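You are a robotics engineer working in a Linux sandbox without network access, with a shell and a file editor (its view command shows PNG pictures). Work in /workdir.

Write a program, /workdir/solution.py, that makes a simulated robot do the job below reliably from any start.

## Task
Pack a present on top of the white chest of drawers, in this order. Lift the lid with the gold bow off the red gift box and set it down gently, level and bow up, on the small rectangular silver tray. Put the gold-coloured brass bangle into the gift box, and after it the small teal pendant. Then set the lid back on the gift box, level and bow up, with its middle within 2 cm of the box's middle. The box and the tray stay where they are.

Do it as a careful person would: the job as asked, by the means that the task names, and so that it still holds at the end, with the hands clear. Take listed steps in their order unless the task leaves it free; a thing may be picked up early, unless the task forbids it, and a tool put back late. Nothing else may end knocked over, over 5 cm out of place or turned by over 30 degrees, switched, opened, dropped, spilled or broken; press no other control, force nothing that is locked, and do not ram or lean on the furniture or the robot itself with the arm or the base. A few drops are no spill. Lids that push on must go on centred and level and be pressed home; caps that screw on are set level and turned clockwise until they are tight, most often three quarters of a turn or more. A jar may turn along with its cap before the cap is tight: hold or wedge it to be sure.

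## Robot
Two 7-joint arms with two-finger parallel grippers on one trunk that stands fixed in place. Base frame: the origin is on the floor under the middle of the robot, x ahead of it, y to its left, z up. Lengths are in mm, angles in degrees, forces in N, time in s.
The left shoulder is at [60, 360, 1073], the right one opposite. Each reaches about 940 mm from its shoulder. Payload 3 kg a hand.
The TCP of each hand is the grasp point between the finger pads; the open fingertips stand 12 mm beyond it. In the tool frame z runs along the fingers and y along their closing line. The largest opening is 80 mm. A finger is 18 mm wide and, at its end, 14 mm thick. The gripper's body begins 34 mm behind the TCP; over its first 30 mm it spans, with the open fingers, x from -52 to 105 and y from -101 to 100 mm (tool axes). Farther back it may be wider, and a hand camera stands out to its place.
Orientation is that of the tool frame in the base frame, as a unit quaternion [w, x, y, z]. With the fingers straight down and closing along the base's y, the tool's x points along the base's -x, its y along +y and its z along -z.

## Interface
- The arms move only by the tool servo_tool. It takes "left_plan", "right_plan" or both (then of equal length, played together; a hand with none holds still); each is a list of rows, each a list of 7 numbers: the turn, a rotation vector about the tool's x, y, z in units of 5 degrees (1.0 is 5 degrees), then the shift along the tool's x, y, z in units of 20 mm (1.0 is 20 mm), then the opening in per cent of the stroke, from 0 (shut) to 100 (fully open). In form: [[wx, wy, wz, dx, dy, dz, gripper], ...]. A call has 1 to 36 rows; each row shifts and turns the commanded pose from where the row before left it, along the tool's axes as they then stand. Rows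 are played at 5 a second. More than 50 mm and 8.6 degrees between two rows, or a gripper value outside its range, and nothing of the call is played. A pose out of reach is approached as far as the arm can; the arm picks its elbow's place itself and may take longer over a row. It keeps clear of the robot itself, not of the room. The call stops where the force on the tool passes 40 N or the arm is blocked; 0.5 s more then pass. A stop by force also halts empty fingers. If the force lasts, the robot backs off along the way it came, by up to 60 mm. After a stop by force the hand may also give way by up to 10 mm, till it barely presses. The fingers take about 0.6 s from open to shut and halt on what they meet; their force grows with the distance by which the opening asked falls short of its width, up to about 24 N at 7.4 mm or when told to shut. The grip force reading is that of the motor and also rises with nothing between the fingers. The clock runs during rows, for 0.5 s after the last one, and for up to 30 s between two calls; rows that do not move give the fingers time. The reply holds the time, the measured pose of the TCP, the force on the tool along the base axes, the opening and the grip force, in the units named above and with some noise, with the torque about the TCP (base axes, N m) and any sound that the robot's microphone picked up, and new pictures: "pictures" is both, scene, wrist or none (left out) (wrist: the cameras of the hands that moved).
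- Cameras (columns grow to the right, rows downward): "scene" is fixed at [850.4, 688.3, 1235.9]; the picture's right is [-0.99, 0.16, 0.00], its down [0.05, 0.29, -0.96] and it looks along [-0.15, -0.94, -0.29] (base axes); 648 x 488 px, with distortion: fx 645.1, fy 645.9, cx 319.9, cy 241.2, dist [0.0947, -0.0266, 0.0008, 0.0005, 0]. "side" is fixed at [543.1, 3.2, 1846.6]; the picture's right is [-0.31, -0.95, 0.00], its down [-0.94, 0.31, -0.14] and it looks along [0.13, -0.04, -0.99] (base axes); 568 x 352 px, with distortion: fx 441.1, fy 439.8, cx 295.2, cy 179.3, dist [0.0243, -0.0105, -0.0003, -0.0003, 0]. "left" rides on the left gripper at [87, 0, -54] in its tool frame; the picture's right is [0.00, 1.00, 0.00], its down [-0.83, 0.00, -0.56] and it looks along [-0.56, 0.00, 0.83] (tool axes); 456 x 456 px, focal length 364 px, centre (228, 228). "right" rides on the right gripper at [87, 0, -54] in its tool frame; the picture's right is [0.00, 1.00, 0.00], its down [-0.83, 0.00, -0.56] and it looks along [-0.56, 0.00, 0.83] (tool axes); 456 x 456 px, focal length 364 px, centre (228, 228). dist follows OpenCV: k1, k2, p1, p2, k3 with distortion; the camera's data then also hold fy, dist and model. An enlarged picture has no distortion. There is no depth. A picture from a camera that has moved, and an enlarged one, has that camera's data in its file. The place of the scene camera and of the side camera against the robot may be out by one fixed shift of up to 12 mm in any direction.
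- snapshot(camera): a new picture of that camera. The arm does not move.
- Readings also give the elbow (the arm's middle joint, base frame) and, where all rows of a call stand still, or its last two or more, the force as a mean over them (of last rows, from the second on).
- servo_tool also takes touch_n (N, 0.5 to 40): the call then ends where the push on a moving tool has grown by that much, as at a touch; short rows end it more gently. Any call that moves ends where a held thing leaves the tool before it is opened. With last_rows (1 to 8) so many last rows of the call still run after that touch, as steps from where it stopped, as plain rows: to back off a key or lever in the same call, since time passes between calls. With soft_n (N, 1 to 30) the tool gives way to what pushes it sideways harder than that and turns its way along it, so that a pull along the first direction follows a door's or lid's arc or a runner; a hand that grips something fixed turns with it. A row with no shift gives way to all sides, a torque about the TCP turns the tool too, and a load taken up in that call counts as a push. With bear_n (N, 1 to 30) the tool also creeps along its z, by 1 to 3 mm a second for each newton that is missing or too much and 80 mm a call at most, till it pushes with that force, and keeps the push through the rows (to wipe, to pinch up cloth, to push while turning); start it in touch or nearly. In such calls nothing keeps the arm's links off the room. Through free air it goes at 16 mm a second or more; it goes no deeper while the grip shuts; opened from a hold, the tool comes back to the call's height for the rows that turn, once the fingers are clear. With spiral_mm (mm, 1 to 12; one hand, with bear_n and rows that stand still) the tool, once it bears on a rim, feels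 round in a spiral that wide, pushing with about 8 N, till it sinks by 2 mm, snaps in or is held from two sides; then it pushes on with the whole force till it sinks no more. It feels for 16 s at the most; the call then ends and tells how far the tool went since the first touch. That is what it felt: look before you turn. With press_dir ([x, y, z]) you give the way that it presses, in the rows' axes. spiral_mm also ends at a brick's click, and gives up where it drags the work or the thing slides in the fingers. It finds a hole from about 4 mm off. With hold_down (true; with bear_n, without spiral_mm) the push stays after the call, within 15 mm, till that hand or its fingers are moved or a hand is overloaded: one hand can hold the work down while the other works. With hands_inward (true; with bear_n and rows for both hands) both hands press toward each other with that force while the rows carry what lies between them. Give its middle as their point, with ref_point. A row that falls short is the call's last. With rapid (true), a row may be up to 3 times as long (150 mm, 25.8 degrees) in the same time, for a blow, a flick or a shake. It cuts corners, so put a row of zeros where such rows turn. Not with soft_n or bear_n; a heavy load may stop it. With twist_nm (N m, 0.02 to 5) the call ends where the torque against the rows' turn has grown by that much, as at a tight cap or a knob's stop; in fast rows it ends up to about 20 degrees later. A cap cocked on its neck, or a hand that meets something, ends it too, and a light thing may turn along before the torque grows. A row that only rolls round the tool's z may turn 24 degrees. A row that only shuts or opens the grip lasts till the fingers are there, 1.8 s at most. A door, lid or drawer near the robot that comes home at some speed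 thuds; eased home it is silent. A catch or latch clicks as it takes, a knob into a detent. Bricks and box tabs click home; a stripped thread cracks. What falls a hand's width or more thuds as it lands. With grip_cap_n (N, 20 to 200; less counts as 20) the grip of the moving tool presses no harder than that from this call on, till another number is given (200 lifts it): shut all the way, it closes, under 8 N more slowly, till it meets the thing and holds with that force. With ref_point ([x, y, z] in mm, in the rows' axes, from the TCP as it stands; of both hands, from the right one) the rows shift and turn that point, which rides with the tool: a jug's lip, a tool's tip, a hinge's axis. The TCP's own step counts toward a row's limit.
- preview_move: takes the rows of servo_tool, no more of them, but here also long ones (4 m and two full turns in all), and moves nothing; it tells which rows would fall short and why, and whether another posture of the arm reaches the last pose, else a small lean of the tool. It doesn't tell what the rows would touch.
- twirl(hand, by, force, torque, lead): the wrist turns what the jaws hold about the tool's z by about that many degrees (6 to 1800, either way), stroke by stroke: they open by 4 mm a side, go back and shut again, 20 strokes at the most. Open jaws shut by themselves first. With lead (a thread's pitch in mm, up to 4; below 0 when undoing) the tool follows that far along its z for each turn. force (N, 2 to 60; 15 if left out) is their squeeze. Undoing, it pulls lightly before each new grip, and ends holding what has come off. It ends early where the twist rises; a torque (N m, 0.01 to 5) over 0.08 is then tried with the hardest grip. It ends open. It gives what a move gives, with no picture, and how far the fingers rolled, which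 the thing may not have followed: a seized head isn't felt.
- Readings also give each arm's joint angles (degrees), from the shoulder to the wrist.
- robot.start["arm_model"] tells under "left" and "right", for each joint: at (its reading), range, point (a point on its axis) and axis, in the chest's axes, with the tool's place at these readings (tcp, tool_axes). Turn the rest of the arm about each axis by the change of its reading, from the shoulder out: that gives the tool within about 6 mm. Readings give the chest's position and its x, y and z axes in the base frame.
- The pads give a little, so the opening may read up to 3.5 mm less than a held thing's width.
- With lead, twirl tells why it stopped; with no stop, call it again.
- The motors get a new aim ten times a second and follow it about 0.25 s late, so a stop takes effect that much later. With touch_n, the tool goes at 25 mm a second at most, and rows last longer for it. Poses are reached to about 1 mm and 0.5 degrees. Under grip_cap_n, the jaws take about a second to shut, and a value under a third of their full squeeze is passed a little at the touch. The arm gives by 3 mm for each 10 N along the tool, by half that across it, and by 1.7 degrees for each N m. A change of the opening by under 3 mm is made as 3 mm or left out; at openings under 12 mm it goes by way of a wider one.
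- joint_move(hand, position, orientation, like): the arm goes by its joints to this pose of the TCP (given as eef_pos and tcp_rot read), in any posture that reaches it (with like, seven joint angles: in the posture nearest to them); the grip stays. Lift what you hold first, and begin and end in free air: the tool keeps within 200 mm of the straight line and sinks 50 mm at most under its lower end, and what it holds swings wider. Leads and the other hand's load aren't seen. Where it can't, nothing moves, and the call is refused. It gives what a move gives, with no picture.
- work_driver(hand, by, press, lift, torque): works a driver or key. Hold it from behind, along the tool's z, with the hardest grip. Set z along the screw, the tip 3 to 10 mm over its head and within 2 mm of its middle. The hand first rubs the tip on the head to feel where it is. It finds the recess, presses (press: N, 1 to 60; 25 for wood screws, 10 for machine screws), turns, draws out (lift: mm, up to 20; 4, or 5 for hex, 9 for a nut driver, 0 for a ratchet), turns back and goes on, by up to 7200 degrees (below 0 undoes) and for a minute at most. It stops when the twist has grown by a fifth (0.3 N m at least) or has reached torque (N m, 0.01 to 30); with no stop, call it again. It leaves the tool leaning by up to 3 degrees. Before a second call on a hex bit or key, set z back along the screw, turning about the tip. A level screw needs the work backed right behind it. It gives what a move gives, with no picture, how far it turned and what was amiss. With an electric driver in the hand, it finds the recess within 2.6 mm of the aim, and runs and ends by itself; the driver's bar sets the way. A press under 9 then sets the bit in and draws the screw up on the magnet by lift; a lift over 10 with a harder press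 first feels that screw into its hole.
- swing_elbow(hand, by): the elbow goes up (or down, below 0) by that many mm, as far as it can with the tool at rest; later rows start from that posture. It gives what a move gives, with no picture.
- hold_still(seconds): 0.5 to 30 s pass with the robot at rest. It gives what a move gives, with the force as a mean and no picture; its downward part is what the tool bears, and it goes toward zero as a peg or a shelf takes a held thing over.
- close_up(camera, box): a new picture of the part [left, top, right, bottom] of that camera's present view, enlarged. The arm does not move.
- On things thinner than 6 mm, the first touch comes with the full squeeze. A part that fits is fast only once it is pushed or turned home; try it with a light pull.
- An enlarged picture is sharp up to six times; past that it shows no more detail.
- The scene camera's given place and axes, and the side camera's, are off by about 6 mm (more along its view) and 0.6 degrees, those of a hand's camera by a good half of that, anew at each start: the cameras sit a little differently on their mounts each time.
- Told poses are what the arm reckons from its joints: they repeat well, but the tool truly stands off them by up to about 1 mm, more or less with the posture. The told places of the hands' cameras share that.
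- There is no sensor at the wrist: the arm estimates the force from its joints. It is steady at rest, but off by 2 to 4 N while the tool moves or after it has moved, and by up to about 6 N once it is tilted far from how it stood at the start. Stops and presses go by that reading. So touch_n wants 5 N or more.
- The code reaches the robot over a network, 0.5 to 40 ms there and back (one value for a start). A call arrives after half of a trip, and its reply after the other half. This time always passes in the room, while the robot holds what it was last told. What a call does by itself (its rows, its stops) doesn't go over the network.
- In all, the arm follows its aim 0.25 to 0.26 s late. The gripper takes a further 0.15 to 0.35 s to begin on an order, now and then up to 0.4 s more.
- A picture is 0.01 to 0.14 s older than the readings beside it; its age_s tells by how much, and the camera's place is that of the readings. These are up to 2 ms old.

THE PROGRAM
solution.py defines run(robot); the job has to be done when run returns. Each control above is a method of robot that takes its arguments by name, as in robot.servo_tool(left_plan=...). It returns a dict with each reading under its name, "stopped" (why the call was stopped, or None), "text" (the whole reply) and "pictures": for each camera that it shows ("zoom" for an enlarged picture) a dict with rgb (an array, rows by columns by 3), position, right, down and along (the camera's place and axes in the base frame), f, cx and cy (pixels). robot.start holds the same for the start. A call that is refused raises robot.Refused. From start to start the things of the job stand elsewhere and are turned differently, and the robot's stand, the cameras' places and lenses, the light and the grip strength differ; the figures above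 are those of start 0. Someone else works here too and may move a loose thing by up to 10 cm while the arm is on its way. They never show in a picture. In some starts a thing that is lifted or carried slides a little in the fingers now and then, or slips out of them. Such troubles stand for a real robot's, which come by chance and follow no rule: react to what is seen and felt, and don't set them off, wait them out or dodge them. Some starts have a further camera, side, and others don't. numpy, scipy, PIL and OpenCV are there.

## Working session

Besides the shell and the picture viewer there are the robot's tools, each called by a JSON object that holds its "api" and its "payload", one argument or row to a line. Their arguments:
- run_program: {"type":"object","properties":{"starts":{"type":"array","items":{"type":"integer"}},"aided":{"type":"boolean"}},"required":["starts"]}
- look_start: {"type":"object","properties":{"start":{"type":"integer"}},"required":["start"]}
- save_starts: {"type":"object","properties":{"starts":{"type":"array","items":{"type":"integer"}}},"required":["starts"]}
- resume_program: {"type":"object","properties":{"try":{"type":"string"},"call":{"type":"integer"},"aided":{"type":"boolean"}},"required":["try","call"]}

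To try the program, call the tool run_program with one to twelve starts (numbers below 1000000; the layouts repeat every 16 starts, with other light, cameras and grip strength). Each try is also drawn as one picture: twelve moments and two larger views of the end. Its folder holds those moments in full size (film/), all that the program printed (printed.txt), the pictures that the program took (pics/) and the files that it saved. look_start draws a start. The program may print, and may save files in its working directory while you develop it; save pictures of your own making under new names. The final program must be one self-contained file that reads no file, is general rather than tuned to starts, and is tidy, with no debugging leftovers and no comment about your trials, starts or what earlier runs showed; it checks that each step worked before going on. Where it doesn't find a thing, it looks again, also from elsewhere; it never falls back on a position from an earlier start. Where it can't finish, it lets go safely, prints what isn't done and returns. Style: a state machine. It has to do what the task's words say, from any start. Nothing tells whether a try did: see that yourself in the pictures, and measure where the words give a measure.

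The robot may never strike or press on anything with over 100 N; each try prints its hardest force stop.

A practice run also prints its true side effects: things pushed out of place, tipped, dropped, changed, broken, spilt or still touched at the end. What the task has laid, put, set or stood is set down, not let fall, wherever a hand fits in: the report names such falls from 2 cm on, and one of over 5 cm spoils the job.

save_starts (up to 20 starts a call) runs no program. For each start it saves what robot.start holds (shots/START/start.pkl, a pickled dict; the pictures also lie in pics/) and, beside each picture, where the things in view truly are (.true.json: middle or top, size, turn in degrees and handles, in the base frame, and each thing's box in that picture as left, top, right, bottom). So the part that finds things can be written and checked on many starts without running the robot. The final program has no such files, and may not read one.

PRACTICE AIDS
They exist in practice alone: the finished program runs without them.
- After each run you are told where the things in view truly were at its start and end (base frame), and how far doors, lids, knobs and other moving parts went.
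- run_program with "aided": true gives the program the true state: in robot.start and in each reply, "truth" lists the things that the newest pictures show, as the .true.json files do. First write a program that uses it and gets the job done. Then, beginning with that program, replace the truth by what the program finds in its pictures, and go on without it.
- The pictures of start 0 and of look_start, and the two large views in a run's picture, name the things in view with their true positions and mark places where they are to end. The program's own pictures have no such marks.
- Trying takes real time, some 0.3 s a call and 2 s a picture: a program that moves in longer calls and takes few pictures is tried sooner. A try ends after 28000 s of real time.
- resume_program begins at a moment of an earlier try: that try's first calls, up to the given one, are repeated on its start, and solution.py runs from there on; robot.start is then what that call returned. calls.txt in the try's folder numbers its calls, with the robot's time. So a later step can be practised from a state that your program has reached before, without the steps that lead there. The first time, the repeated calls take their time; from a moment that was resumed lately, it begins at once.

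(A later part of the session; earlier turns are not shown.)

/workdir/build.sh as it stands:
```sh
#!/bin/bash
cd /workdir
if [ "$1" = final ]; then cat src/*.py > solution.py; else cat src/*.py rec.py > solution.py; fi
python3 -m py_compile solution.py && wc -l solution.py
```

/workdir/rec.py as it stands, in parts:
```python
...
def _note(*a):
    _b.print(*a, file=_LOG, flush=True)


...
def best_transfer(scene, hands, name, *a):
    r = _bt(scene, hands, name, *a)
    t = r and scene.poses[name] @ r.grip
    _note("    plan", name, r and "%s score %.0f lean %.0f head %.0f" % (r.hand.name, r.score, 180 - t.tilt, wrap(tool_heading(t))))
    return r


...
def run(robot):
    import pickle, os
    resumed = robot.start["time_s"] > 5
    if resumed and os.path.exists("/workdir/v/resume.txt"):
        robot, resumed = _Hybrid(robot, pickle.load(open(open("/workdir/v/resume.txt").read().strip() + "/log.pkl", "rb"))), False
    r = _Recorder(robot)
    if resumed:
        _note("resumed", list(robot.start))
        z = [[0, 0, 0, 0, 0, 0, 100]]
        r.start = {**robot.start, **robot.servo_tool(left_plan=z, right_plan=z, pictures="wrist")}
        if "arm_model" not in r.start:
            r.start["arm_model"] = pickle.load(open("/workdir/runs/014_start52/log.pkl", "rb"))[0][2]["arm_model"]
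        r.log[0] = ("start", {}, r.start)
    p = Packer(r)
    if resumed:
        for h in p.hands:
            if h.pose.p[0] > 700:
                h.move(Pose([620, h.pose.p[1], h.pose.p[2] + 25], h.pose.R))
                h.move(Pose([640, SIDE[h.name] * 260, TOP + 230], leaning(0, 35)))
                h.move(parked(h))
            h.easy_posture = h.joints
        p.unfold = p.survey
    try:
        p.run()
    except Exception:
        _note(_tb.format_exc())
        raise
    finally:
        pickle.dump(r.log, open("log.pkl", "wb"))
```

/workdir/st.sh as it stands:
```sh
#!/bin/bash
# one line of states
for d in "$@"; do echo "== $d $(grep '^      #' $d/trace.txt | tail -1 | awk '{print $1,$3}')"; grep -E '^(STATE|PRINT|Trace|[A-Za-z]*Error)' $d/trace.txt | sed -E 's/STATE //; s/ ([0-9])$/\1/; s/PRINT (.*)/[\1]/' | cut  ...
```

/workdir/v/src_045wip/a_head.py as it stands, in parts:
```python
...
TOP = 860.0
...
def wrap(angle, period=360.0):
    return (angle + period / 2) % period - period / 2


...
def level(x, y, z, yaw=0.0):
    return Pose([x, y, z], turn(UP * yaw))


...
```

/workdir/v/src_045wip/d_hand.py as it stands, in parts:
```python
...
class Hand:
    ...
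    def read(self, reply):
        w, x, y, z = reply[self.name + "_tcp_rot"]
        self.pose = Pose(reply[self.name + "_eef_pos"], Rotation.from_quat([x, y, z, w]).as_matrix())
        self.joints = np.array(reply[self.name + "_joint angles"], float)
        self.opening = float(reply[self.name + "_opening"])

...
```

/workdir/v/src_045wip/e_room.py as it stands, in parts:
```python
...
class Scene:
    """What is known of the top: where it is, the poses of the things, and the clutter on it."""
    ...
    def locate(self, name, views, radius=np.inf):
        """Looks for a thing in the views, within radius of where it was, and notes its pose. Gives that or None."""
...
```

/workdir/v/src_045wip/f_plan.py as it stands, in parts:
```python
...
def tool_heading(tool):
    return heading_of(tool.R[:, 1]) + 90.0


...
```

View /workdir/v/a.png

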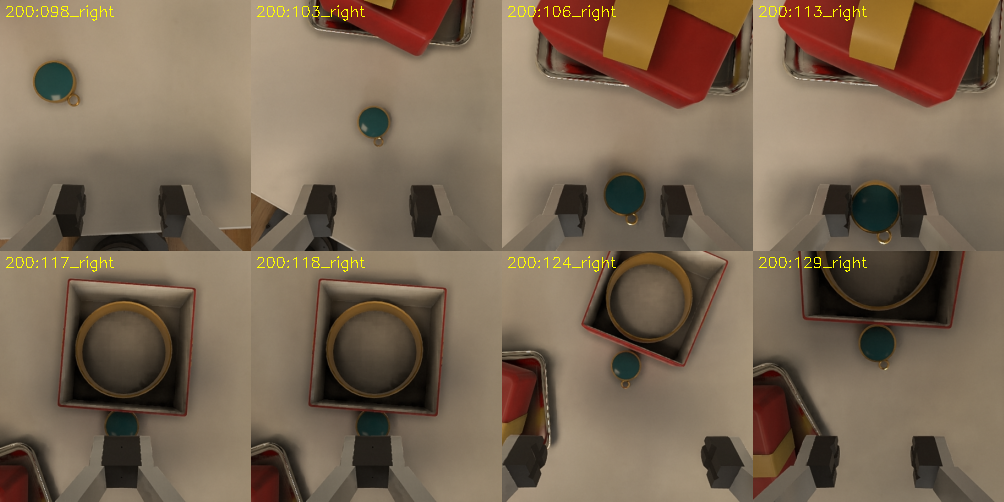

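```bash
cd /workdir && python3 - <<'E'
s=open('rec.py').read()
s=s.replace('''        p.unfold = p.survey
''','''        p.unfold = p.survey
        init, closed = Scene.__init__, p.note_closed_box

        def keep(self, views):
            init(self, views)
            self._views = views
        Scene.__init__ = keep

        def first():
            sc = p.scene
            if "box" not in sc.poses and sc.locate("box", sc._views):
                for n in ("bangle", "pendant", "lid"):
                    sc.locate(n, sc._views)
                if "tray" not in sc.poses:
                    sc.poses["tray"] = level(*sc.poses["lid"].p[:2], TOP, 0)
                p.step = 1
            closed()
        p.note_closed_box = first
''')
s=s.replace('''    _note("    plan", name, r and "%s score %.0f lean %.0f head %.0f" % (r.hand.name, r.score, 180 - t.tilt, wrap(tool_heading(t))))''','''    _note("    plan", name, r and "%s %s score %.0f lean %.0f head %.0f op %.0f" % (r.target, r.hand.name, r.score, 180 - t.tilt, wrap(tool_heading(t)), r.opening))''')
open('rec.py','w').write(s)
E
./build.sh; ls v/resume.txt
```

```text
1944 solution.pyls: cannot access 'v/resume.txt': No such file or directory
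```

{"api": "resume_program", "payload": {
  "try": "044_start200",
  "call": 124
}}

```text
start 200: the program ran to its end; ended at 601 s after 146 calls; force stops 0; side effects: none; picture: runs/045_start200/film.png
truly, at the start (base frame, mm): box lid middle [906.0, -75.0, 892.0], turned 180.0 degrees; silver tray top [773.0, 36.0, 864.0], turned 113.0 degrees; brass bangle middle [699.0, -156.0, 868.0], turned -147.0 degrees; gift box middle [906.0, -75.0, 876.0], turned 180.0 degrees; teal resin pendant middle [595.0, -45.0, 863.0], turned 125.0 degrees; kitchen scale tare button middle [634.0, 225.0, 879.0], slid to -0.0 (shut 0.0, open 2.0); kitchen scale middle [720.0, 280.0, 869.0], turned -90.0 degrees; rubber stamp middle [777.0, -300.0, 899.0], turned -90.0 degrees; silver display tray middle [773.0, 36.0, 864.0], turned 113.0 degrees; bottom left small parts cabinet drawer middle [965.0, 95.0, 1160.0], slid to 0.0 (shut 0.0, open 125.0); silver hook clasp middle [955.0, 89.0, 1230.0], turned -30.0 degrees; middle left small parts cabinet drawer middle [965.0, 95.0, 1257.0], slid to 0.0 (shut 0.0, open 125.0); ink pad middle [827.0, -420.0, 868.0], turned -90.0 degrees; bottom second small parts cabinet drawer middle [965.0, -2.0, 1160.0], slid to 0.0 (shut 0.0, open 125.0); steel key ring middle [966.0, -2.0, 1133.0], turned 180.0 degrees; bottom right small parts cabinet drawer middle [965.0, -196.0, 1160.0], slid to 0.0 (shut 0.0, open 125.0)
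truly, at the end (base frame, mm): box lid middle [686.0, -180.0, 886.0], turned -160.0 degrees; silver tray top [773.0, 36.0, 864.0], turned 113.0 degrees; brass bangle middle [906.0, -75.0, 872.0], turned -178.0 degrees; gift box middle [906.0, -77.0, 876.0], turned 178.0 degrees; teal resin pendant middle [788.0, -105.0, 863.0], turned 109.0 degrees; kitchen scale tare button middle [634.0, 225.0, 879.0], slid to -0.0 (shut 0.0, open 2.0); kitchen scale middle [720.0, 280.0, 869.0], turned -90.0 degrees; rubber stamp middle [777.0, -300.0, 899.0], turned -90.0 degrees; ink pad middle [827.0, -420.0, 868.0], turned -90.0 degrees; pencil middle [933.0, -424.0, 949.0], turned -29.0 degrees; pen middle [936.0, -455.0, 935.0], turned 29.0 degrees
truly, parts that move: kitchen scale tare button slides from 0 (shut) to 2 (open) mm: -0 at the start, -0 to -0 on the way, -0 at the end; bottom left small parts cabinet drawer slides from 0 (shut) to 125 (open) mm: 0 at the start, 0 to 0 on the way, 0 at the end; middle left small parts cabinet drawer slides from 0 (shut) to 125 (open) mm: 0 at the start, 0 to 0 on the way, 0 at the end; bottom second small parts cabinet drawer slides from 0 (shut) to 125 (open) mm: 0 at the start, 0 to 0 on the way, 0 at the end; bottom right small parts cabinet drawer slides from 0 (shut) to 125 (open) mm: 0 at the start, 0 to 0 on the way, 0 at the end; middle right small parts cabinet drawer slides from 0 (shut) to 125 (open) mm: 0 at the start, 0 to 0 on the way, 0 at the end; bottom third small parts cabinet drawer slides from 0 (shut) to 125 (open) mm: 0 at the start, 0 to 0 on the way, 0 at the end; middle third small parts cabinet drawer slides from 0 (shut) to 125 (open) mm: 0 at the start, 0 to 0 on the way, 0 at the end
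No clear way to take the pendant
No clear way to take the pendant
Not done: the pendant into the box; the lid onto the box
```

```bash
cd /workdir && ./st.sh runs/045_start200; grep -vE '^      #' runs/045_start200/trace.txt | cut -c1-150 | head -120
```

```text
== runs/045_start200 #145 t=601
survey0 choose1 approach2 grasp2 pick_up2 carry2 set_aside2 survey2 choose2 approach2 choose2 approach2 choose2 [No clear way to take the pendant] survey2 choose2 approach2 choose2 [No clear way to take the pendant] survey2 choose2 approach2 choose2 approach2 grasp2 pick_up2 carry2 set_aside2 survey2 choose2 give_up2 [Not done: the pendant into the box; the lid onto the box] 
resumed ['stopped', 'text', 'time_s', 'left_eef_pos', 'left_tcp_rot', 'left_ft_force', 'left_mean force', 'left_torque', 'left_opening', 'left_grasp_f
STATE survey 0
    locate lid -> [773.0, 34.3, 868.0] yaw 2.2 tilt 1.1   nfit 2 [773.0, 34.3, 868.0] yaw 2.2 tilt 1.1 0.90 1.00 | [774.7, 35.3, 860.5] yaw 1.6 tilt 0
    locate tray -> None   nfit 0 
    locate bangle -> [907.2, -74.9, 860.0] yaw -0.0 tilt 0.0   nfit 2 [906.5, -74.9, 861.5] yaw -0.9 tilt 0.5 0.82 1.00 | [907.2, -74.9, 860.2] yaw -5
    locate pendant -> [849.1, -76.1, 860.0] yaw -2.4 tilt 0.0   nfit 2 [850.1, -76.1, 857.1] yaw 0.8 tilt 0.0 1.00 1.00 | [849.1, -76.1, 859.9] yaw 2.
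    locate box -> [905.6, -77.1, 860.0] yaw -2.2 tilt 0.0   nfit 8 [1012.0, -454.6, 860.0] yaw 17.6 tilt 0.0 0.12 1.00 | [1012.4, -454.7, 860.0] yaw 1
    locate bangle -> [905.3, -75.2, 864.0] yaw -0.1 tilt 0.0   nfit 2 [906.4, -75.0, 861.8] yaw -0.7 tilt 0.4 0.81 1.00 | [905.3, -75.2, 863.8] yaw 2.
    locate pendant -> [849.1, -76.1, 860.0] yaw -0.7 tilt 0.0   nfit 2 [850.0, -76.1, 857.1] yaw -2.2 tilt 0.0 1.00 1.00 | [849.1, -76.1, 859.9] yaw -
    locate lid -> [773.0, 34.6, 868.4] yaw 2.3 tilt 1.6   nfit 2 [773.0, 34.6, 868.4] yaw 2.3 tilt 1.6 0.87 1.00 | [774.6, 35.4, 860.5] yaw 1.6 tilt 0
STATE choose 1
    plan pendant None
    plan pendant None
    plan pendant box right score -9 lean 30 head -1 op 37
    plan pendant box right score 14 lean 35 head 15 op 37
    plan pendant top right score -2 lean 15 head -1 op 37
    plan lid top right score 31 lean 14 head 6 op 38
STATE approach 2
    locate lid -> [774.3, 33.7, 869.0] yaw 2.0 tilt 0.0   nfit 2 [774.2, 33.7, 868.2] yaw 2.0 tilt 0.4 0.77 1.00 | [774.3, 33.7, 868.4] yaw 2.0 tilt 0
    locate lid -> [773.7, 34.2, 869.0] yaw 1.6 tilt 0.0   nfit 2 [773.6, 33.6, 868.2] yaw 1.9 tilt 2.2 0.70 0.72 | [773.7, 34.2, 868.3] yaw 1.6 tilt 0
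STATE grasp 2
STATE pick_up 2
    still_held True held [-10.2   0.   49.4]   nfit 2 [774.7, 34.0, 888.8] yaw 4.9 tilt 0.2 1.00 0.75 | [774.7, 34.0, 888.8] yaw 4.9 tilt 0.2 1.00 0.7
STATE carry 2
STATE set_aside 2
    clings False at 879.6   nfit 6 [690.8, -190.3, 879.6] yaw 20.1 tilt 0.3 0.00 0.77 | [692.9, -187.0, 881.3] yaw 20.0 tilt 2.8 0.30 0.75 | [687.0, -
STATE survey 2
    locate box -> [906.2, -77.1, 860.0] yaw -1.9 tilt 0.0   nfit 12 [1002.2, -447.6, 860.0] yaw 37.2 tilt 0.0 0.10 1.00 | [1002.4, -450.6, 860.0] yaw 
    locate bangle -> [906.1, -75.0, 864.0] yaw -0.1 tilt 0.0   nfit 2 [906.8, -74.8, 862.6] yaw 4.2 tilt 0.8 0.81 1.00 | [906.1, -75.0, 863.9] yaw 8.6
    locate lid -> [686.1, -179.6, 860.0] yaw 20.3 tilt 0.0   nfit 2 [685.9, -179.1, 861.2] yaw 20.3 tilt 2.3 0.94 1.00 | [686.1, -179.6, 860.3] yaw 20
    locate tray -> [774.0, 36.0, 860.0] yaw -68.0 tilt 0.0   nfit 0 
    locate pendant -> [849.6, -75.9, 860.0] yaw -4.0 tilt 0.0   nfit 2 [850.5, -76.1, 857.8] yaw -0.2 tilt 0.0 1.00 1.00 | [849.6, -75.9, 859.9] yaw 1
STATE choose 2
    plan pendant box right score -11 lean 30 head -4 op 37
    plan pendant box right score 6 lean 30 head 8 op 37
    plan pendant top right score -4 lean 15 head -4 op 37
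STATE approach 2
    locate pendant -> [851.6, -76.4, 860.0] yaw 6.2 tilt 0.0   nfit 2 [851.6, -76.4, 859.9] yaw -3.8 tilt 0.0 1.00 1.00 | [851.6, -76.4, 860.0] yaw -3
STATE choose 2
    plan pendant None
    plan pendant box right score 3 lean 30 head 8 op 37
    plan pendant top right score -11 lean 15 head -1 op 37
STATE approach 2
    locate pendant -> [851.6, -76.6, 860.0] yaw -162.8 tilt 0.0   nfit 2 [851.6, -76.6, 860.2] yaw 6.8 tilt 0.0 1.00 1.00 | [851.6, -76.6, 860.0] yaw 
STATE choose 2
    plan pendant None
    plan pendant box right score 3 lean 30 head 8 op 37
    plan pendant None
    plan pendant None
    plan pendant box right score -8 lean 30 head -53 op 37
    plan pendant None
PRINT No clear way to take the pendant
STATE survey 2
    locate box -> [906.3, -77.4, 860.0] yaw -1.8 tilt 0.0   nfit 12 [1001.4, -451.4, 860.0] yaw 31.0 tilt 0.0 0.10 1.00 | [1001.5, -451.3, 860.0] yaw 
    locate bangle -> [906.3, -75.3, 864.0] yaw -0.2 tilt 0.0   nfit 2 [907.0, -75.1, 862.6] yaw -0.1 tilt 0.6 0.81 1.00 | [906.3, -75.3, 863.8] yaw 0.
    locate lid -> [686.1, -179.5, 860.0] yaw 20.2 tilt 0.0   nfit 2 [686.0, -179.1, 861.2] yaw 20.2 tilt 1.9 0.96 1.00 | [686.1, -179.5, 860.3] yaw 20
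    locate tray -> [772.0, 34.0, 860.0] yaw -68.0 tilt 0.0   nfit 0 
    locate pendant -> [849.8, -76.3, 860.0] yaw -4.5 tilt 0.0   nfit 2 [850.6, -76.1, 857.8] yaw -164.9 tilt 0.0 1.00 1.00 | [849.8, -76.3, 860.0] yaw
STATE choose 2
    plan pendant None
    plan pendant box right score 6 lean 30 head 8 op 37
    plan pendant top right score -6 lean 15 head -4 op 37
STATE approach 2
    locate pendant -> [851.3, -76.6, 860.0] yaw -162.9 tilt 0.0   nfit 2 [851.3, -76.6, 860.1] yaw -3.5 tilt 0.0 0.98 1.00 | [851.3, -76.6, 860.0] yaw
STATE choose 2
    plan pendant None
    plan pendant box right score 6 lean 30 head 8 op 37
    plan pendant None
    plan pendant None
    plan pendant box right score -8 lean 30 head -53 op 37
    plan pendant None
PRINT No clear way to take the pendant
STATE survey 2
    locate box -> [906.2, -78.1, 860.0] yaw -2.0 tilt 0.0   nfit 12 [997.2, -451.0, 860.0] yaw 46.7 tilt 0.0 0.10 1.00 | [997.1, -450.9, 860.0] yaw 46
    locate bangle -> [905.9, -75.6, 864.0] yaw -0.1 tilt 0.0   nfit 2 [906.9, -75.6, 861.7] yaw 0.7 tilt 0.6 0.81 1.00 | [905.9, -75.6, 863.7] yaw -0.
    locate lid -> [686.0, -179.9, 860.0] yaw 20.2 tilt 0.0   nfit 2 [685.8, -179.9, 860.8] yaw 20.2 tilt 0.8 0.94 1.00 | [686.0, -179.9, 860.1] yaw 20
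    locate tray -> [774.0, 34.0, 860.0] yaw -68.0 tilt 0.0   nfit 0 
    locate pendant -> [849.5, -76.6, 860.0] yaw -3.9 tilt 0.0   nfit 2 [850.9, -76.2, 856.4] yaw -164.0 tilt 0.0 1.00 1.00 | [849.5, -76.6, 859.9] yaw
STATE choose 2
    plan pendant box right score -19 lean 30 head -4 op 37
    plan pendant box right score 7 lean 30 head 8 op 37
    plan pendant top right score -3 lean 15 head -4 op 37
STATE approach 2
    locate pendant -> [851.5, -76.5, 860.0] yaw -159.1 tilt 0.0   nfit 2 [851.5, -76.5, 860.3] yaw -3.6 tilt 0.0 0.98 1.00 | [851.5, -76.5, 860.1] yaw
STATE choose 2
    plan pendant None
    plan pendant box right score 7 lean 30 head 8 op 37
    plan pendant top right score -10 lean 15 head -2 op 37
STATE approach 2
    locate pendant -> [851.4, -76.6, 860.0] yaw -160.8 tilt 0.0   nfit 2 [851.4, -76.6, 860.6] yaw -159.0 tilt 0.0 0.98 1.00 | [851.4, -76.6, 860.1] y
STATE grasp 2
STATE pick_up 2
    still_held True held [-1.7  0.3 15.3]   nfit 2 [852.6, -76.3, 908.6] yaw -160.8 tilt 0.0 0.97 0.74 | [852.6, -76.3, 908.6] yaw -160.8 tilt 0.0 0.9
STATE carry 2
STATE set_aside 2
STATE survey 2
    locate box -> [906.2, -77.6, 860.0] yaw -2.1 tilt 0.0   nfit 12 [1001.1, -450.3, 860.0] yaw 34.0 tilt 0.0 0.10 1.00 | [1001.3, -451.6, 860.0] yaw 
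    locate bangle -> [906.1, -75.2, 864.0] yaw -0.1 tilt 0.0   nfit 2 [906.9, -75.0, 862.4] yaw 0.3 tilt 0.3 0.79 1.00 | [906.1, -75.2, 863.8] yaw 4.7
    locate lid -> [686.3, -179.5, 860.0] yaw 20.1 tilt 0.0   nfit 2 [686.0, -179.0, 860.8] yaw 20.1 tilt 2.4 0.94 1.00 | [686.3, -179.5, 860.1] yaw 20
    locate tray -> [772.0, 34.0, 860.0] yaw -68.0 tilt 0.0   nfit 0 
    locate pendant -> [791.8, -103.5, 860.0] yaw -161.5 tilt 0.0   nfit 2 [792.2, -103.5, 858.4] yaw -161.0 tilt 0.1 1.00 1.00 | [791.8, -103.5, 859.9
STATE choose 2
STATE give_up 2
PRINT Not done: the pendant into the box; the lid onto the box
```

View /workdir/runs/045_start200/film.png

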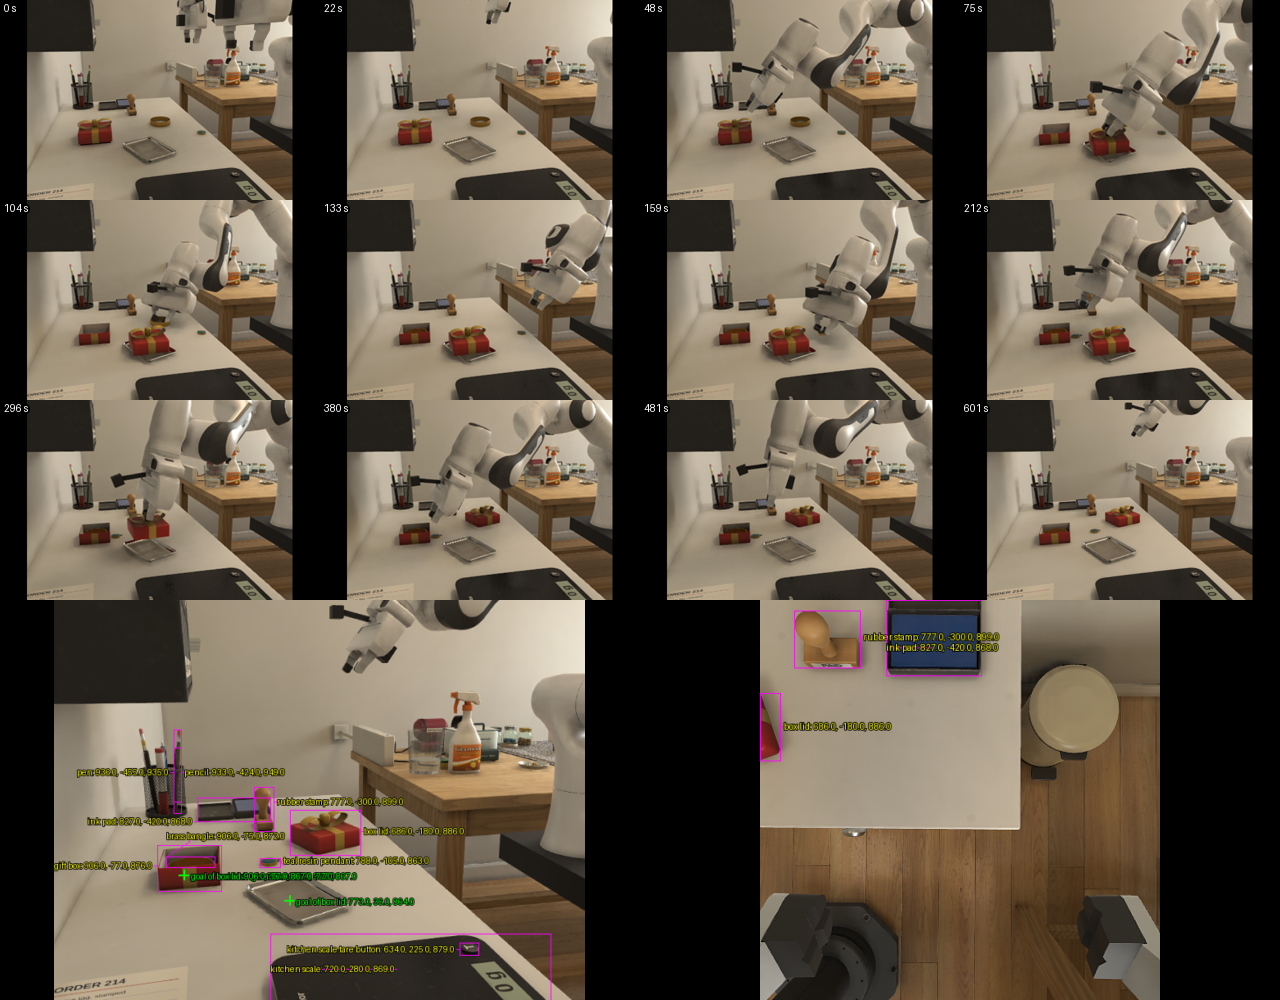

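```bash
cd /workdir && sed -n 1,250p src/b_see.py
```

```text
# ---------------------------------------------------------------- pictures

CELL = 2.0
PLAN_X, PLAN_Y = np.arange(460.0, 1140.0, CELL), np.arange(-640.0, 640.0, CELL)
MOUNT = Pose([87.0, 0.0, -54.0], np.array([[0, 1, 0], [-0.8271, 0, -0.5621], [-0.5621, 0, 0.8271]]).T)


def ramp(values, low, high):
    return np.clip((values - low) / (high - low), 0, 1).astype(np.float32)


def sample(image, uv):
    """The image's values at the pixels uv, which have the shape (rows, columns, 2)."""
    return cv2.remap(image, uv.astype(np.float32), None, cv2.INTER_LINEAR, borderMode=cv2.BORDER_CONSTANT)


def blank(image, uv, border):
    """Clears the convex hull of the pixels uv, and a border round it."""
    hull = cv2.convexHull(np.round(np.clip(uv, -5000, 5000)).astype(np.int32))
    cv2.fillConvexPoly(image, hull, 0)
    cv2.polylines(image, [hull], True, 0, 2 * border + 1)


class View:
    """A hand camera's picture. Each colour has a mask from 0 to 1 and a shade that is linear in light."""

    def __init__(self, picture, tool, opening, mount=MOUNT):
        self.tool, self.opening = tool, opening
        self.f, self.centre = picture["f"], np.array([picture["cx"], picture["cy"]]) - 0.5
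        rgb = cv2.GaussianBlur(np.asarray(picture["rgb"], np.float32), (0, 0), 0.7)
        r, g, b = cv2.split(rgb / self._white(rgb))
        high, low = np.maximum(np.maximum(r, g), b), np.minimum(np.minimum(r, g), b)
        self.light = (r + g + b) / 3
        red = ramp((r - np.maximum(g, b)) / (r + 0.05), 0.25, 0.55)
        gold = ramp((np.minimum(r, g) - b) / (g + 0.05), 0.12, 0.42)
        teal = ramp((g - r - np.maximum(b - 1.25 * g, 0)) / (g + 0.05), 0.12, 0.4)
        dark = 1 - ramp(self.light, 0.3, 0.6)
        self.mask = {"red": red, "gold": gold, "teal": teal, "dark": dark,
                     "rim": ramp((r - g) / (r + 0.05), 0.05, 0.45) * (1 - gold),
                     "wrap": ramp((r - b) / (r + 0.05), 0.2, 0.55), "ribbon": gold,
                     "thing": np.maximum(ramp((high - low) / (high + 0.05), 0.15, 0.35),
                                         1 - ramp(self.light, 0.3, 0.5))}
        self.shade = {"rim": r - g, "gold": r - b, "wrap": r - b, "ribbon": g - b, "teal": g - r, "dark": -self.light}
        self.aim(mount)

    @staticmethod
    def _white(rgb):
        """The colour of the white top: the usual colour of the light, nearly grey pixels."""
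        pixels = rgb[::4, ::4].reshape(-1, 3)
        grey = pixels[pixels.min(1) >= 0.62 * pixels.max(1)]
        grey = grey if len(grey) > 200 else pixels
        light = grey.sum(1)
        return np.maximum(np.median(grey[light >= 0.6 * np.percentile(light, 90)], 0), 1)

    def aim(self, mount):
        """Sets the camera on this mount and marks the pixels that the fingers leave free."""
        self.camera = self.tool @ mount
        self.free = np.ones(self.light.shape, np.float32)
        inner = self.opening / 2
        tip = corners((-FINGER_HALF, FINGER_HALF), (inner, inner + FINGER_THICK), (PAD_BACK, FINGER_TIP))
        root = np.vstack([corners((-10, 10), (inner + 8, inner + FINGER_THICK), (PAD_BACK,)),
                          corners((-12, 12), (inner + 10, inner + 27), (-22, -34))])
        for part, side in product((tip, root), (1, -1)):
            blank(self.free, self.project(self.tool(part * [1, side, 1])), 3)

    def without(self, points):
        """This view with the convex body round the points out of sight."""
        view = copy(self)
        view.free = self.free.copy()
        blank(view.free, self.project(points), 3)
        return view

    def project(self, points, camera=None):
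        camera = camera or self.camera
        local = (points - camera.p) @ camera.R
        return self.centre + self.f * local[..., :2] / np.maximum(local[..., 2:], 1.0)

    def plan_to_picture(self, z):
        """The homography from (column, row) of the plan at height z to the picture."""
        lens = np.array([[self.f, 0, self.centre[0]], [0, self.f, self.centre[1]], [0, 0, 1]])
        origin = np.array([PLAN_X[0], PLAN_Y[0], z]) - self.camera.p
        return lens @ self.camera.R.T @ np.column_stack([[0, CELL, 0], [CELL, 0, 0], origin])

    def plan(self, image, z):
        """An image of this view as it lies on the level plane at height z: rows are x, columns y."""
        scale = CELL * self.f / max(self.camera.p[2] - z, 1.0)
        if scale > 2.2 and image.dtype == np.float32:
            image = cv2.GaussianBlur(image, (0, 0), min(0.35 * scale, 4.0))
        return cv2.warpPerspective(image, self.plan_to_picture(z), (len(PLAN_Y), len(PLAN_X)),
                                   flags=cv2.INTER_LINEAR | cv2.WARP_INVERSE_MAP)

    def values(self, image, points):
        """An image's values at those of the points that are in sight."""
        uv = self.project(points)[None]
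        return sample(image, uv)[sample(self.free, uv) > 0.9]


# ---------------------------------------------------------------- fitting outlines to edges

# How many pixels from where it is expected an edge is sought, round by round.
NEAR, USUAL, FAR = (5, 3, 2, 2), (12, 8, 5, 3, 2, 2), (30, 22, 16, 12, 8, 5, 3, 2, 2)


class Edge(namedtuple("Edge", "points normals colour")):
    """Points of a body at which a colour ends, with the picture's directions that lead out of it."""

    def where(self, keep):
        return Edge(self.points[keep], self.normals[keep], self.colour)


def outline(vertices, uv, colour, spacing=5.0, hole=False):
    """Points on the outline of a convex body whose vertices lie at uv, with normals away from colour."""
    ring = cv2.convexHull(uv.astype(np.float32), returnPoints=False).ravel()
    ring = np.append(ring, ring[0])
    sides = np.diff(uv[ring], axis=0)
    run = np.concatenate([[0], np.cumsum(np.linalg.norm(sides, axis=1))])
    at = np.linspace(0, run[-1], int(np.clip(run[-1] / spacing, 24, 160)), endpoint=False) + 1e-3
    k = np.searchsorted(run, at) - 1
    length = (run[k + 1] - run[k])[:, None]
    points = vertices[ring[k]] + (vertices[ring[k + 1]] - vertices[ring[k]]) * (at - run[k])[:, None] / length
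    normals = sides[k, ::-1] * [1, -1] / length
    return Edge(points, -normals if hole else normals, colour)


def find_edges(view, colour, uv, normals, reach):
    """How far along each normal the colour ends, and whether it clearly does."""
    t = np.arange(-reach - 3, reach + 3.1, 0.5)
    line = uv[:, None] + t[:, None] * normals[:, None]
    mask, shade = sample(view.mask[colour], line), sample(view.shade[colour], line)
    drop = (mask[:, :-6] - mask[:, 6:]) * (sample(view.free, line)[:, 3:-3] > 0.9)
    best = 3 + np.argmax((drop * np.exp(-0.5 * (t[3:-3] / (reach + 1)) ** 2))[:, 3:-3], 1)
    rows = np.arange(len(uv))[:, None]
    near = best[:, None] + 3 + np.arange(-4, 5)
    slope = np.maximum(shade[rows, near - 1] - shade[rows, near + 1], 1e-4) ** 2
    return (slope * t[near]).sum(1) / slope.sum(1), drop[rows[:, 0], best] > 0.22


def nudged(pose, step):
    return Pose(pose.p + step[:3], turn(step[3:]) @ pose.R)


def fit_pose(pose, views, edges_of, project, spread, reaches):
    """Moves pose until its edges lie on those in the views; spread tells how far it is likely to be off.

    Gives the pose, the share of the edge points in sight that agree with it, and the share in sight.
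    """
    first, spread = pose, np.array(spread, float)
    agreed = in_sight = 0.0
    for reach in reaches:
        rows, gaps, seen, most = [], [], 0, 0.0
        for view in views:
            count = total = 0
            for edge in edges_of(view, pose):
                uv = project(view, pose, edge.points)
                free = sample(view.free, uv[None])[0] > 0.9 if len(uv) else np.zeros(0, bool)
                total, count = total + len(uv), count + free.sum()
                if not free.any():
                    continue
                points, normals, uv = edge.points[free], edge.normals[free], uv[free]
                gap, clear = find_edges(view, edge.colour, uv, normals, reach)
                slopes = [((project(view, nudged(pose, 0.1 * unit), points) - uv) * normals).sum(1) / 0.1
                          for unit in np.eye(6)]
                rows.append(np.array(slopes).T[clear])
                gaps.append(gap[clear])
            seen, most = seen + count, max(most, count / max(total, 1))
        if sum(map(len, gaps)) < 12:
            return pose, 0.0, most
        J, gap = np.vstack(rows), np.concatenate(gaps)
        drift = np.concatenate([pose.p - first.p, turn_of(pose.R @ first.R.T)])
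        step, scale = np.zeros(6), max(0.6, reach / 4)
        for _ in range(6):
            weight = 0.25 / scale ** 2 / (1 + ((gap - J @ step) / scale) ** 2)
            step = np.linalg.solve(J.T @ (J * weight[:, None]) + np.diag(spread ** -2),
                                   J.T @ (weight * gap) - drift / spread ** 2)
        pose = nudged(pose, step)
        agreed, in_sight = float(np.sum(np.abs(gap - J @ step) < 1.5) / seen), most
    return pose, agreed, in_sight


def pad_edges(view, mount):
    """The outlines of both dark finger pads but for their grooved inner faces."""
    edges = []
    for side in (1, -1):
        inner = view.opening / 2
        pad = np.array([(x, side * y, z) for x, z in PAD_PROFILE for y in (inner, inner + PAD_THICK)])
        edge = outline(pad, view.project(pad, mount), "dark", 3.0)
        edges.append(edge.where(np.abs(edge.points[:, 1]) > inner + 2))
    return edges


def calibrate(views):
    """Finds where a hand's camera truly sits from the finger pads in its pictures."""
    def contrast(mount, edges):
        total = 0.0
        for view, edge in edges:
            uv = view.project(edge.points, mount)
            sides = sample(view.mask["dark"], np.stack([uv - 3 * edge.normals, uv + 3 * edge.normals]))
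            total += np.sum(sides[0] - sides[1])
        return total

    for view in views:
        view.free[:] = 1
    edges = [(view, edge) for view in views for edge in pad_edges(view, MOUNT)]
    shifts = np.arange(-9, 9.1, 1.5)
    rough = max((MOUNT.moved(MOUNT.R @ shift) for shift in product(shifts, shifts, shifts[::2])),
                key=lambda mount: contrast(mount, edges))
    mount, agreed, _ = fit_pose(rough, views, pad_edges, lambda view, m, points: view.project(points, m),
                                (4, 4, 4, 0.1, 0.1, 0.1), (6, 4, 3, 2))
    mount = mount if agreed > 0.3 else MOUNT
    for view in views:
        view.aim(mount)
    return mount


# ---------------------------------------------------------------- the things' looks

def rounded_square(half, radius, z):
    arc = circle(radius, z, 16)
    centres = [(1, 1), (-1, 1), (-1, -1), (1, -1)]
    return np.vstack([arc[np.arange(4 * k, 4 * k + 5) % 16] + np.array([*centre, 0]) * (half - radius)
                      for k, centre in enumerate(centres)])


LID_SHAPE = np.vstack([rounded_square(LID_HALF, LID_ROUND, 0.0)] + [
    rounded_square(LID_HALF - inset, LID_ROUND - inset, LID_HEIGHT - drop)
    for inset, drop in (LID_BEVEL * (1 - toward(angle)[:2]) for angle in (0, 22, 45, 67, 90))])
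RIBBON = corners((-RIBBON_HALF, RIBBON_HALF), (-40, 40), (LID_HEIGHT + 0.4,))
LOOPS = np.array([(along * x, y, z) for along in (1, -1) for y in (-9.5, 9.5) for x, z in
                  ((30, KNOT_TOP + 1), (46, 46), (46, LID_HEIGHT))]) @ turn(UP * LOOP_TURN).T
LID_FACE = corners(np.linspace(-36, 36, 9), np.linspace(-36, 36, 9), (LID_HEIGHT,))
LOOP_RIMS = np.array([(along * x, y, z) for along in (1, -1) for y in (-7, 7) for x, z in
                      ((24, 50.5), (29, 51), (34, 50), (39, 47.5), (43, 44))]) @ turn(UP * LOOP_TURN).T
BOX_SHAPE = np.vstack([rounded_square(BOX_HALF, 2.5, z) for z in (0.0, BOX_HEIGHT - 0.5)])
BOX_MOUTH = rounded_square(BOX_INSIDE, 0.5, BOX_HEIGHT)
RING_SHAPE = np.vstack([circle(RING_OUTSIDE - 1.2 * u * u, RING_HEIGHT * (1 + u) / 2)
                        for u in (-1, -0.5, 0, 0.5, 1)])
EYE = circle(3.2, DISC_HEIGHT / 2, 12) + [EYE_REACH - 4.2, 0, 0]
DISC_SHAPE = np.vstack([circle(DISC_RADIUS, z, 32) for z in (0.0, DISC_HEIGHT)])
DISC_FACE = circle(FACE_RADIUS, DISC_HEIGHT - 1, 32)


def lid_edges(view, pose):
    return [outline(LID_SHAPE, view.project(pose(LID_SHAPE)), "wrap")]


def within(uv, others):
    """Which of the pixels uv lie in the convex hull of the others."""
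    hull = cv2.convexHull(others.astype(np.float32))
```

```bash
cd /workdir && sed -n 250,480p src/b_see.py; cut -c1-200 v/sim1.txt
```

```text
    hull = cv2.convexHull(others.astype(np.float32))
    return np.array([cv2.pointPolygonTest(hull, (float(u), float(v)), False) > 0 for u, v in uv], bool)


def held_lid_edges(view, pose):
    """The red parts of the lid's outline and the ribbon's edges, where the bow's loops don't hide them."""
    body = outline(LID_SHAPE, view.project(pose(LID_SHAPE)), "rim")
    ribbon = outline(RIBBON, view.project(pose(RIBBON)), "ribbon")
    edges = body.where(np.abs(body.points[:, 0]) > RIBBON_HALF + 2), ribbon.where(np.abs(ribbon.points[:, 1]) < 39.5)
    return [edge.where(~within(view.project(pose(edge.points)), view.project(pose(LOOPS)))) for edge in edges]


def box_edges(view, pose):
    return [outline(BOX_SHAPE, view.project(pose(BOX_SHAPE)), "rim"),
            outline(BOX_MOUTH, view.project(pose(BOX_MOUTH)), "rim", hole=True)]


def bangle_edges(view, pose):
    """The outer outline, and the hole: what the two inner rims leave open of each other."""
    edges = [outline(RING_SHAPE, view.project(pose(RING_SHAPE)), "gold", 4.0)]
    rims = [circle(RING_INSIDE, z) for z in (0.0, RING_HEIGHT)]
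    for rim, other in (rims, rims[::-1]):
        edge = outline(rim, view.project(pose(rim)), "gold", 4.0, hole=True)
        edges.append(edge.where(within(view.project(pose(edge.points)), view.project(pose(other)))))
    return edges


def pendant_edges(view, pose):
    return [outline(DISC_FACE, view.project(pose(DISC_FACE)), "teal", 3.0)]


def pendant_back_edges(view, pose):
    return [outline(DISC_SHAPE, view.project(pose(DISC_SHAPE)), "gold", 3.0)]


def band(inner, outer):
    """A ring-shaped kernel for the plan."""
    r = np.arange(-int(outer / CELL), int(outer / CELL) + 1) * CELL
    radius = np.hypot(*np.meshgrid(r, r))
    return ((radius >= inner) & (radius <= outer)).astype(np.float32)


def turned_grid(yaw, margin):
    """For the cells of a kernel that reaches margin cells each way: their places along and across yaw."""
    r = np.arange(-margin, margin + 1) * CELL
    (x, y), (c, s, _) = np.meshgrid(r, r, indexing="ij"), toward(yaw)
    return c * x + s * y, c * y - s * x


def mean_under(image, free, kernel):
    """The mean of image under the kernel where enough of that is in sight."""
    kernel = (kernel / kernel.sum()).astype(np.float32)
    seen = cv2.filter2D(free, -1, kernel, borderType=cv2.BORDER_CONSTANT)
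    return cv2.filter2D(image * free, -1, kernel, borderType=cv2.BORDER_CONSTANT) / np.maximum(seen, 0.6)


def peaks(score, least, z):
    """The two highest places of a score on the plan, as (score, place), if they are over least."""
    for _ in range(2):
        i, j = np.unravel_index(np.argmax(score), score.shape)
        if score[i, j] > least:
            yield score[i, j], np.array([PLAN_X[i], PLAN_Y[j], z])
        cv2.circle(score, (int(j), int(i)), 20, 0, -1)


def best_few(found):
    """Of (score, pose), the few best poses that lie apart."""
    poses = []
    for _, pose in sorted(found, key=lambda item: -item[0]):
        if all(np.linalg.norm(pose.p - other.p) > 12 for other in poses):
            poses.append(pose)
    return poses[:5]


class Blob(namedtuple("Blob", "cues least face heights yaws")):
    """How a thing roughly looks from above. Its cues, (colour, kernel, weight), add up to a score on the plan,
    which is taken at its face for each of the heights at which it may lie over the top."""

    def __call__(self, views, allowed):
        """Rough poses of the thing, best first."""
        found = []
        for view, height in product(views, self.heights):
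            z = TOP + height + self.face
            free = view.plan(view.free, z)
            score = allowed * sum(weight * mean_under(view.plan(view.mask[colour], z), free, kernel)
                                  for colour, kernel, weight in self.cues)
            found += [(value, Pose(place)) for value, place in peaks(score, self.least, TOP + height)]
        return [level(*pose.p, yaw) for pose in best_few(found) for yaw in self.yaws]


def box_guesses(views, allowed):
    """Rough poses of the open box, best first: squares of its size with a red rim and no red inside."""
    z, found = TOP + BOX_HEIGHT - 1, []
    seen = sum(view.plan(view.free, z) for view in views)
    rim, red = (sum(view.plan(view.mask[colour] * view.free, z) for view in views) / np.maximum(seen, 1)
                for colour in ("rim", "red"))
    line, free = cv2.dilate(ramp(rim, 0.05, 0.3), np.ones((3, 3))), np.minimum(seen, 1)
    for yaw in range(0, 90, 5):
        edge = np.abs(turned_grid(yaw, 30)).max(0) - BOX_HALF
        score = allowed * (mean_under(line, free, np.abs(edge + 1) < 2) - 3 * mean_under(red, free, edge < -6)
                           - 0.5 * mean_under(line, free, np.abs(edge + 9) < 2))
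        found += [(value, level(*place, yaw)) for value, place in peaks(score, 0.25, TOP)]
    return best_few(found)


# guesses gives rough poses; spread tells how far those may be off; tests: (colour, points, least and most share).
Looks = namedtuple("Looks", "edges guesses spread tests")
LOOSE, LEVEL, LYING = (10, 10, 10, 8, 8, 15), (10, 10, 6, 0.02, 0.02, 15), (10, 10, 0.4, 0.02, 0.02, 15)
LOOKS = {
    "lid": Looks(lid_edges,
                 Blob([("red", band(20, 44), 1.0), ("gold", band(0, 12), 0.4)],
                      0.6, LID_HEIGHT, (LID_SEAT, 28.0), (0, 22, 45, 67)),
                 LOOSE, [("wrap", LID_FACE, 0.5, 1)]),
    "box": Looks(box_edges, box_guesses, LYING, [("red", circle(25, BOX_HEIGHT), 0, 0.3)]),
    "bangle": Looks(bangle_edges,
                    Blob([("gold", band(29, 36), 1.5), ("gold", band(0, 22), -1.0), ("gold", band(42, 48), -1.0)],
                         0.25, RING_HEIGHT / 2, (0.0, 14.0, 30.0), (0,)),
                    LOOSE, []),
    "pendant": Looks(pendant_edges,
                     Blob([("teal", band(0, 10), 1.0), ("teal", band(16, 22), -2.0)],
                          0.4, DISC_HEIGHT, (0.0, 30.0), (0,)),
                     LEVEL, [("teal", circle(7, DISC_HEIGHT), 0.4, 1)]),
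    "pendant's back": Looks(pendant_back_edges,
                            Blob([("gold", band(0, 11), 1.0), ("gold", band(17, 23), -2.0)],
                                 0.5, DISC_HEIGHT, (0.0,), (0,)),
                            LYING, [("gold", circle(7, DISC_HEIGHT), 0.5, 1),
                                    ("gold", circle(19, DISC_HEIGHT), 0, 0.25)]),
}


def fit_thing(edges, pose, views, spread, reaches=USUAL):
    return fit_pose(pose, views, edges, lambda view, at, points: view.project(at(points)), spread, reaches)


def colour_share(views, colour, points):
    """How much of a colour there is at the points in sight, and how many they are."""
    values = np.concatenate([view.values(view.mask[colour], points) for view in views])
    return float(values.sum()) / max(len(values), 1), len(values)


def looks_right(name, pose, views):
    return (-12 < pose.p[2] - TOP < 60 and pose.tilt < 60
            and all(least <= colour_share(views, colour, pose(points))[0] <= most
                    for colour, points, least, most in LOOKS[name].tests))


def turned_to_fit(name, pose, views):
    """Turns the lid's x axis along its loops, and the pendant's toward its eye."""
    if name == "lid":
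        across = pose @ level(0, 0, 0, 90)
        (gold, count), (gold_across, count_across) = (colour_share(views, "gold", option(LOOP_RIMS))
                                                      for option in (pose, across))
        return across if gold_across > gold and count_across > 0.75 * count else pose
    if name == "pendant":
        return max((pose @ level(0, 0, 0, angle) for angle in range(0, 360, 5)),
                   key=lambda option: sum(view.values(view.shade["gold"], option(EYE)).sum() for view in views))
    return pose


def starts_for(name, views, allowed, hint):
    if hint:
        yield hint
    yield from LOOKS[name].guesses(views, allowed)


def find_thing(name, views, allowed, rest_at, hint=None):
    """The pose of a thing in the views, or None. It is taken to lie level at the height that rest_at gives
    for its place, unless the views speak against that."""
    looks, best, best_share = LOOKS[name], None, 0.45 if len(views) == 1 else 0.35
    for start in starts_for(name, views, allowed, hint):
        pose, share, in_sight = fit_thing(looks.edges, start, views, looks.spread)
        rest = rest_at(pose.p)
        flat, flat_share, _ = fit_thing(looks.edges, level(*pose.p[:2], rest, pose.yaw), views, LYING, NEAR)
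        benefit = 0.05 if pose.tilt > 6 else 0.25 if abs(rest - pose.p[2]) < 6 else 0.12
        if flat_share > share - benefit and abs(flat.p[2] - rest) < 4:
            pose, share = flat.at_height(rest), max(share, flat_share)
        if share > best_share and in_sight > 0.3 and looks_right(name, pose, views):
            best, best_share = pose, share
            if share > 0.7:
                break
    return best


def box_is_gone(pose, view):
    """Whether the view shows that the open box is no longer at or near this pose."""
    fits = [fit_thing(box_edges, pose, [view], LYING, reaches) for reaches in (USUAL, FAR)]
    return fits[0][2] > 0.15 and all(share < 0.35 for _, share, _ in fits)


TRAY_RIM_LEVEL = TOP + TRAY_HEIGHT - 2


def tray_cues(view):
    """Plans at the height of the tray's rim: where the view sees, sharp lines, and what is coloured or dark."""
    flat = np.log(view.plan(view.light, TRAY_RIM_LEVEL) + 0.1)
    free = cv2.erode(view.plan(view.free, TRAY_RIM_LEVEL), np.ones((3, 3)))
    busy = ramp(np.hypot(cv2.Sobel(flat, -1, 1, 0), cv2.Sobel(flat, -1, 0, 1)), 0.15, 0.9)
    return np.array([free, free * busy, free * view.plan(view.mask["thing"], TRAY_RIM_LEVEL)])


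def tray_is_gone(pose, view):
    """Whether the view shows that the tray's rim is no longer where this pose has it."""
    free, busy, _ = tray_cues(view)
    points = corners(np.arange(-62, 63, 4), np.arange(-42, 43, 4), (0,))
    rim = pose(points[np.any(np.abs(points[:, :2]) == np.subtract(TRAY_HALF, 3), 1)])
    uv = ((rim[:, 1::-1] - [PLAN_Y[0], PLAN_X[0]]) / CELL)[None]
    in_sight = sample(cv2.erode(free, np.ones((5, 5))), uv) > 0.9
    return in_sight.mean() > 0.15 and sample(cv2.dilate(busy, np.ones((5, 5))), uv)[in_sight].mean() < 0.55


def find_tray(views, allowed):
    """The tray: a rectangle of its size with four busy sides, plain round them and with no colour inside."""
    margin = 44
    window = tuple(slice(max(k.min() - margin, 0), k.max() + margin) for k in np.nonzero(allowed))
    seen, busy, colour = (cue[window] for cue in sum(map(tray_cues, views)))
    busy, colour, free = busy / np.maximum(seen, 1), colour / np.maximum(seen, 1), np.minimum(seen, 1)
    best, best_score = None, 0.23
    for yaw in range(0, 180, 4):
        along, across = turned_grid(yaw, margin)
        u, v = np.abs(along) - TRAY_HALF[0], np.abs(across) - TRAY_HALF[1]
        ends, flanks, edge = (np.abs(u + 3) < 4) & (v < -6), (np.abs(v + 3) < 4) & (u < -6), np.maximum(u, v)
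        sides = ends & (along > 0), ends & (along < 0), flanks & (across > 0), flanks & (across < 0)
        score = allowed[window] * (np.min([mean_under(busy, free, side) for side in sides], 0)
                                   - mean_under(busy, free, np.abs(edge - 9) < 3)
                                   - ramp(mean_under(colour, free, edge < -14), 0.25, 0.8))
        i, j = np.unravel_index(np.argmax(score), score.shape)
        if score[i, j] > best_score:
            best, best_score = level(PLAN_X[window[0]][i], PLAN_Y[window[1]][j], TOP, yaw), score[i, j]
    return best
FAIL ('move-pendant', 0, 2) step 2 [988, -263, 860] -169 t13 short0 [NW pendant]
FAIL ('drop-pendant', 4, 0) step 2 [733, 70, 860] 117 t26 short0 [NW pendant]
FAIL ('move-pendant', 5, 1) step 2 [815, -59, 860] -76 t23 short0 [NW pendant]
FAIL ('drop-pendant', 12, 3) step 2 [797, -80, 860] -69 t33 short0 [NW pendant]
FAIL ('move-pendant', 12, 0) step 2 [950, -114, 860] 130 t23 short0 [NW pendant]
FAIL ('move-pendant', 12, 1) step 2 [970, -261, 860] 110 t14 short0 [NW pendant]
{('drop-pendant', True): 62, ('move-pendant', True): 60, ('move-pendant', False): 4, ('drop-pendant', False): 2}
```

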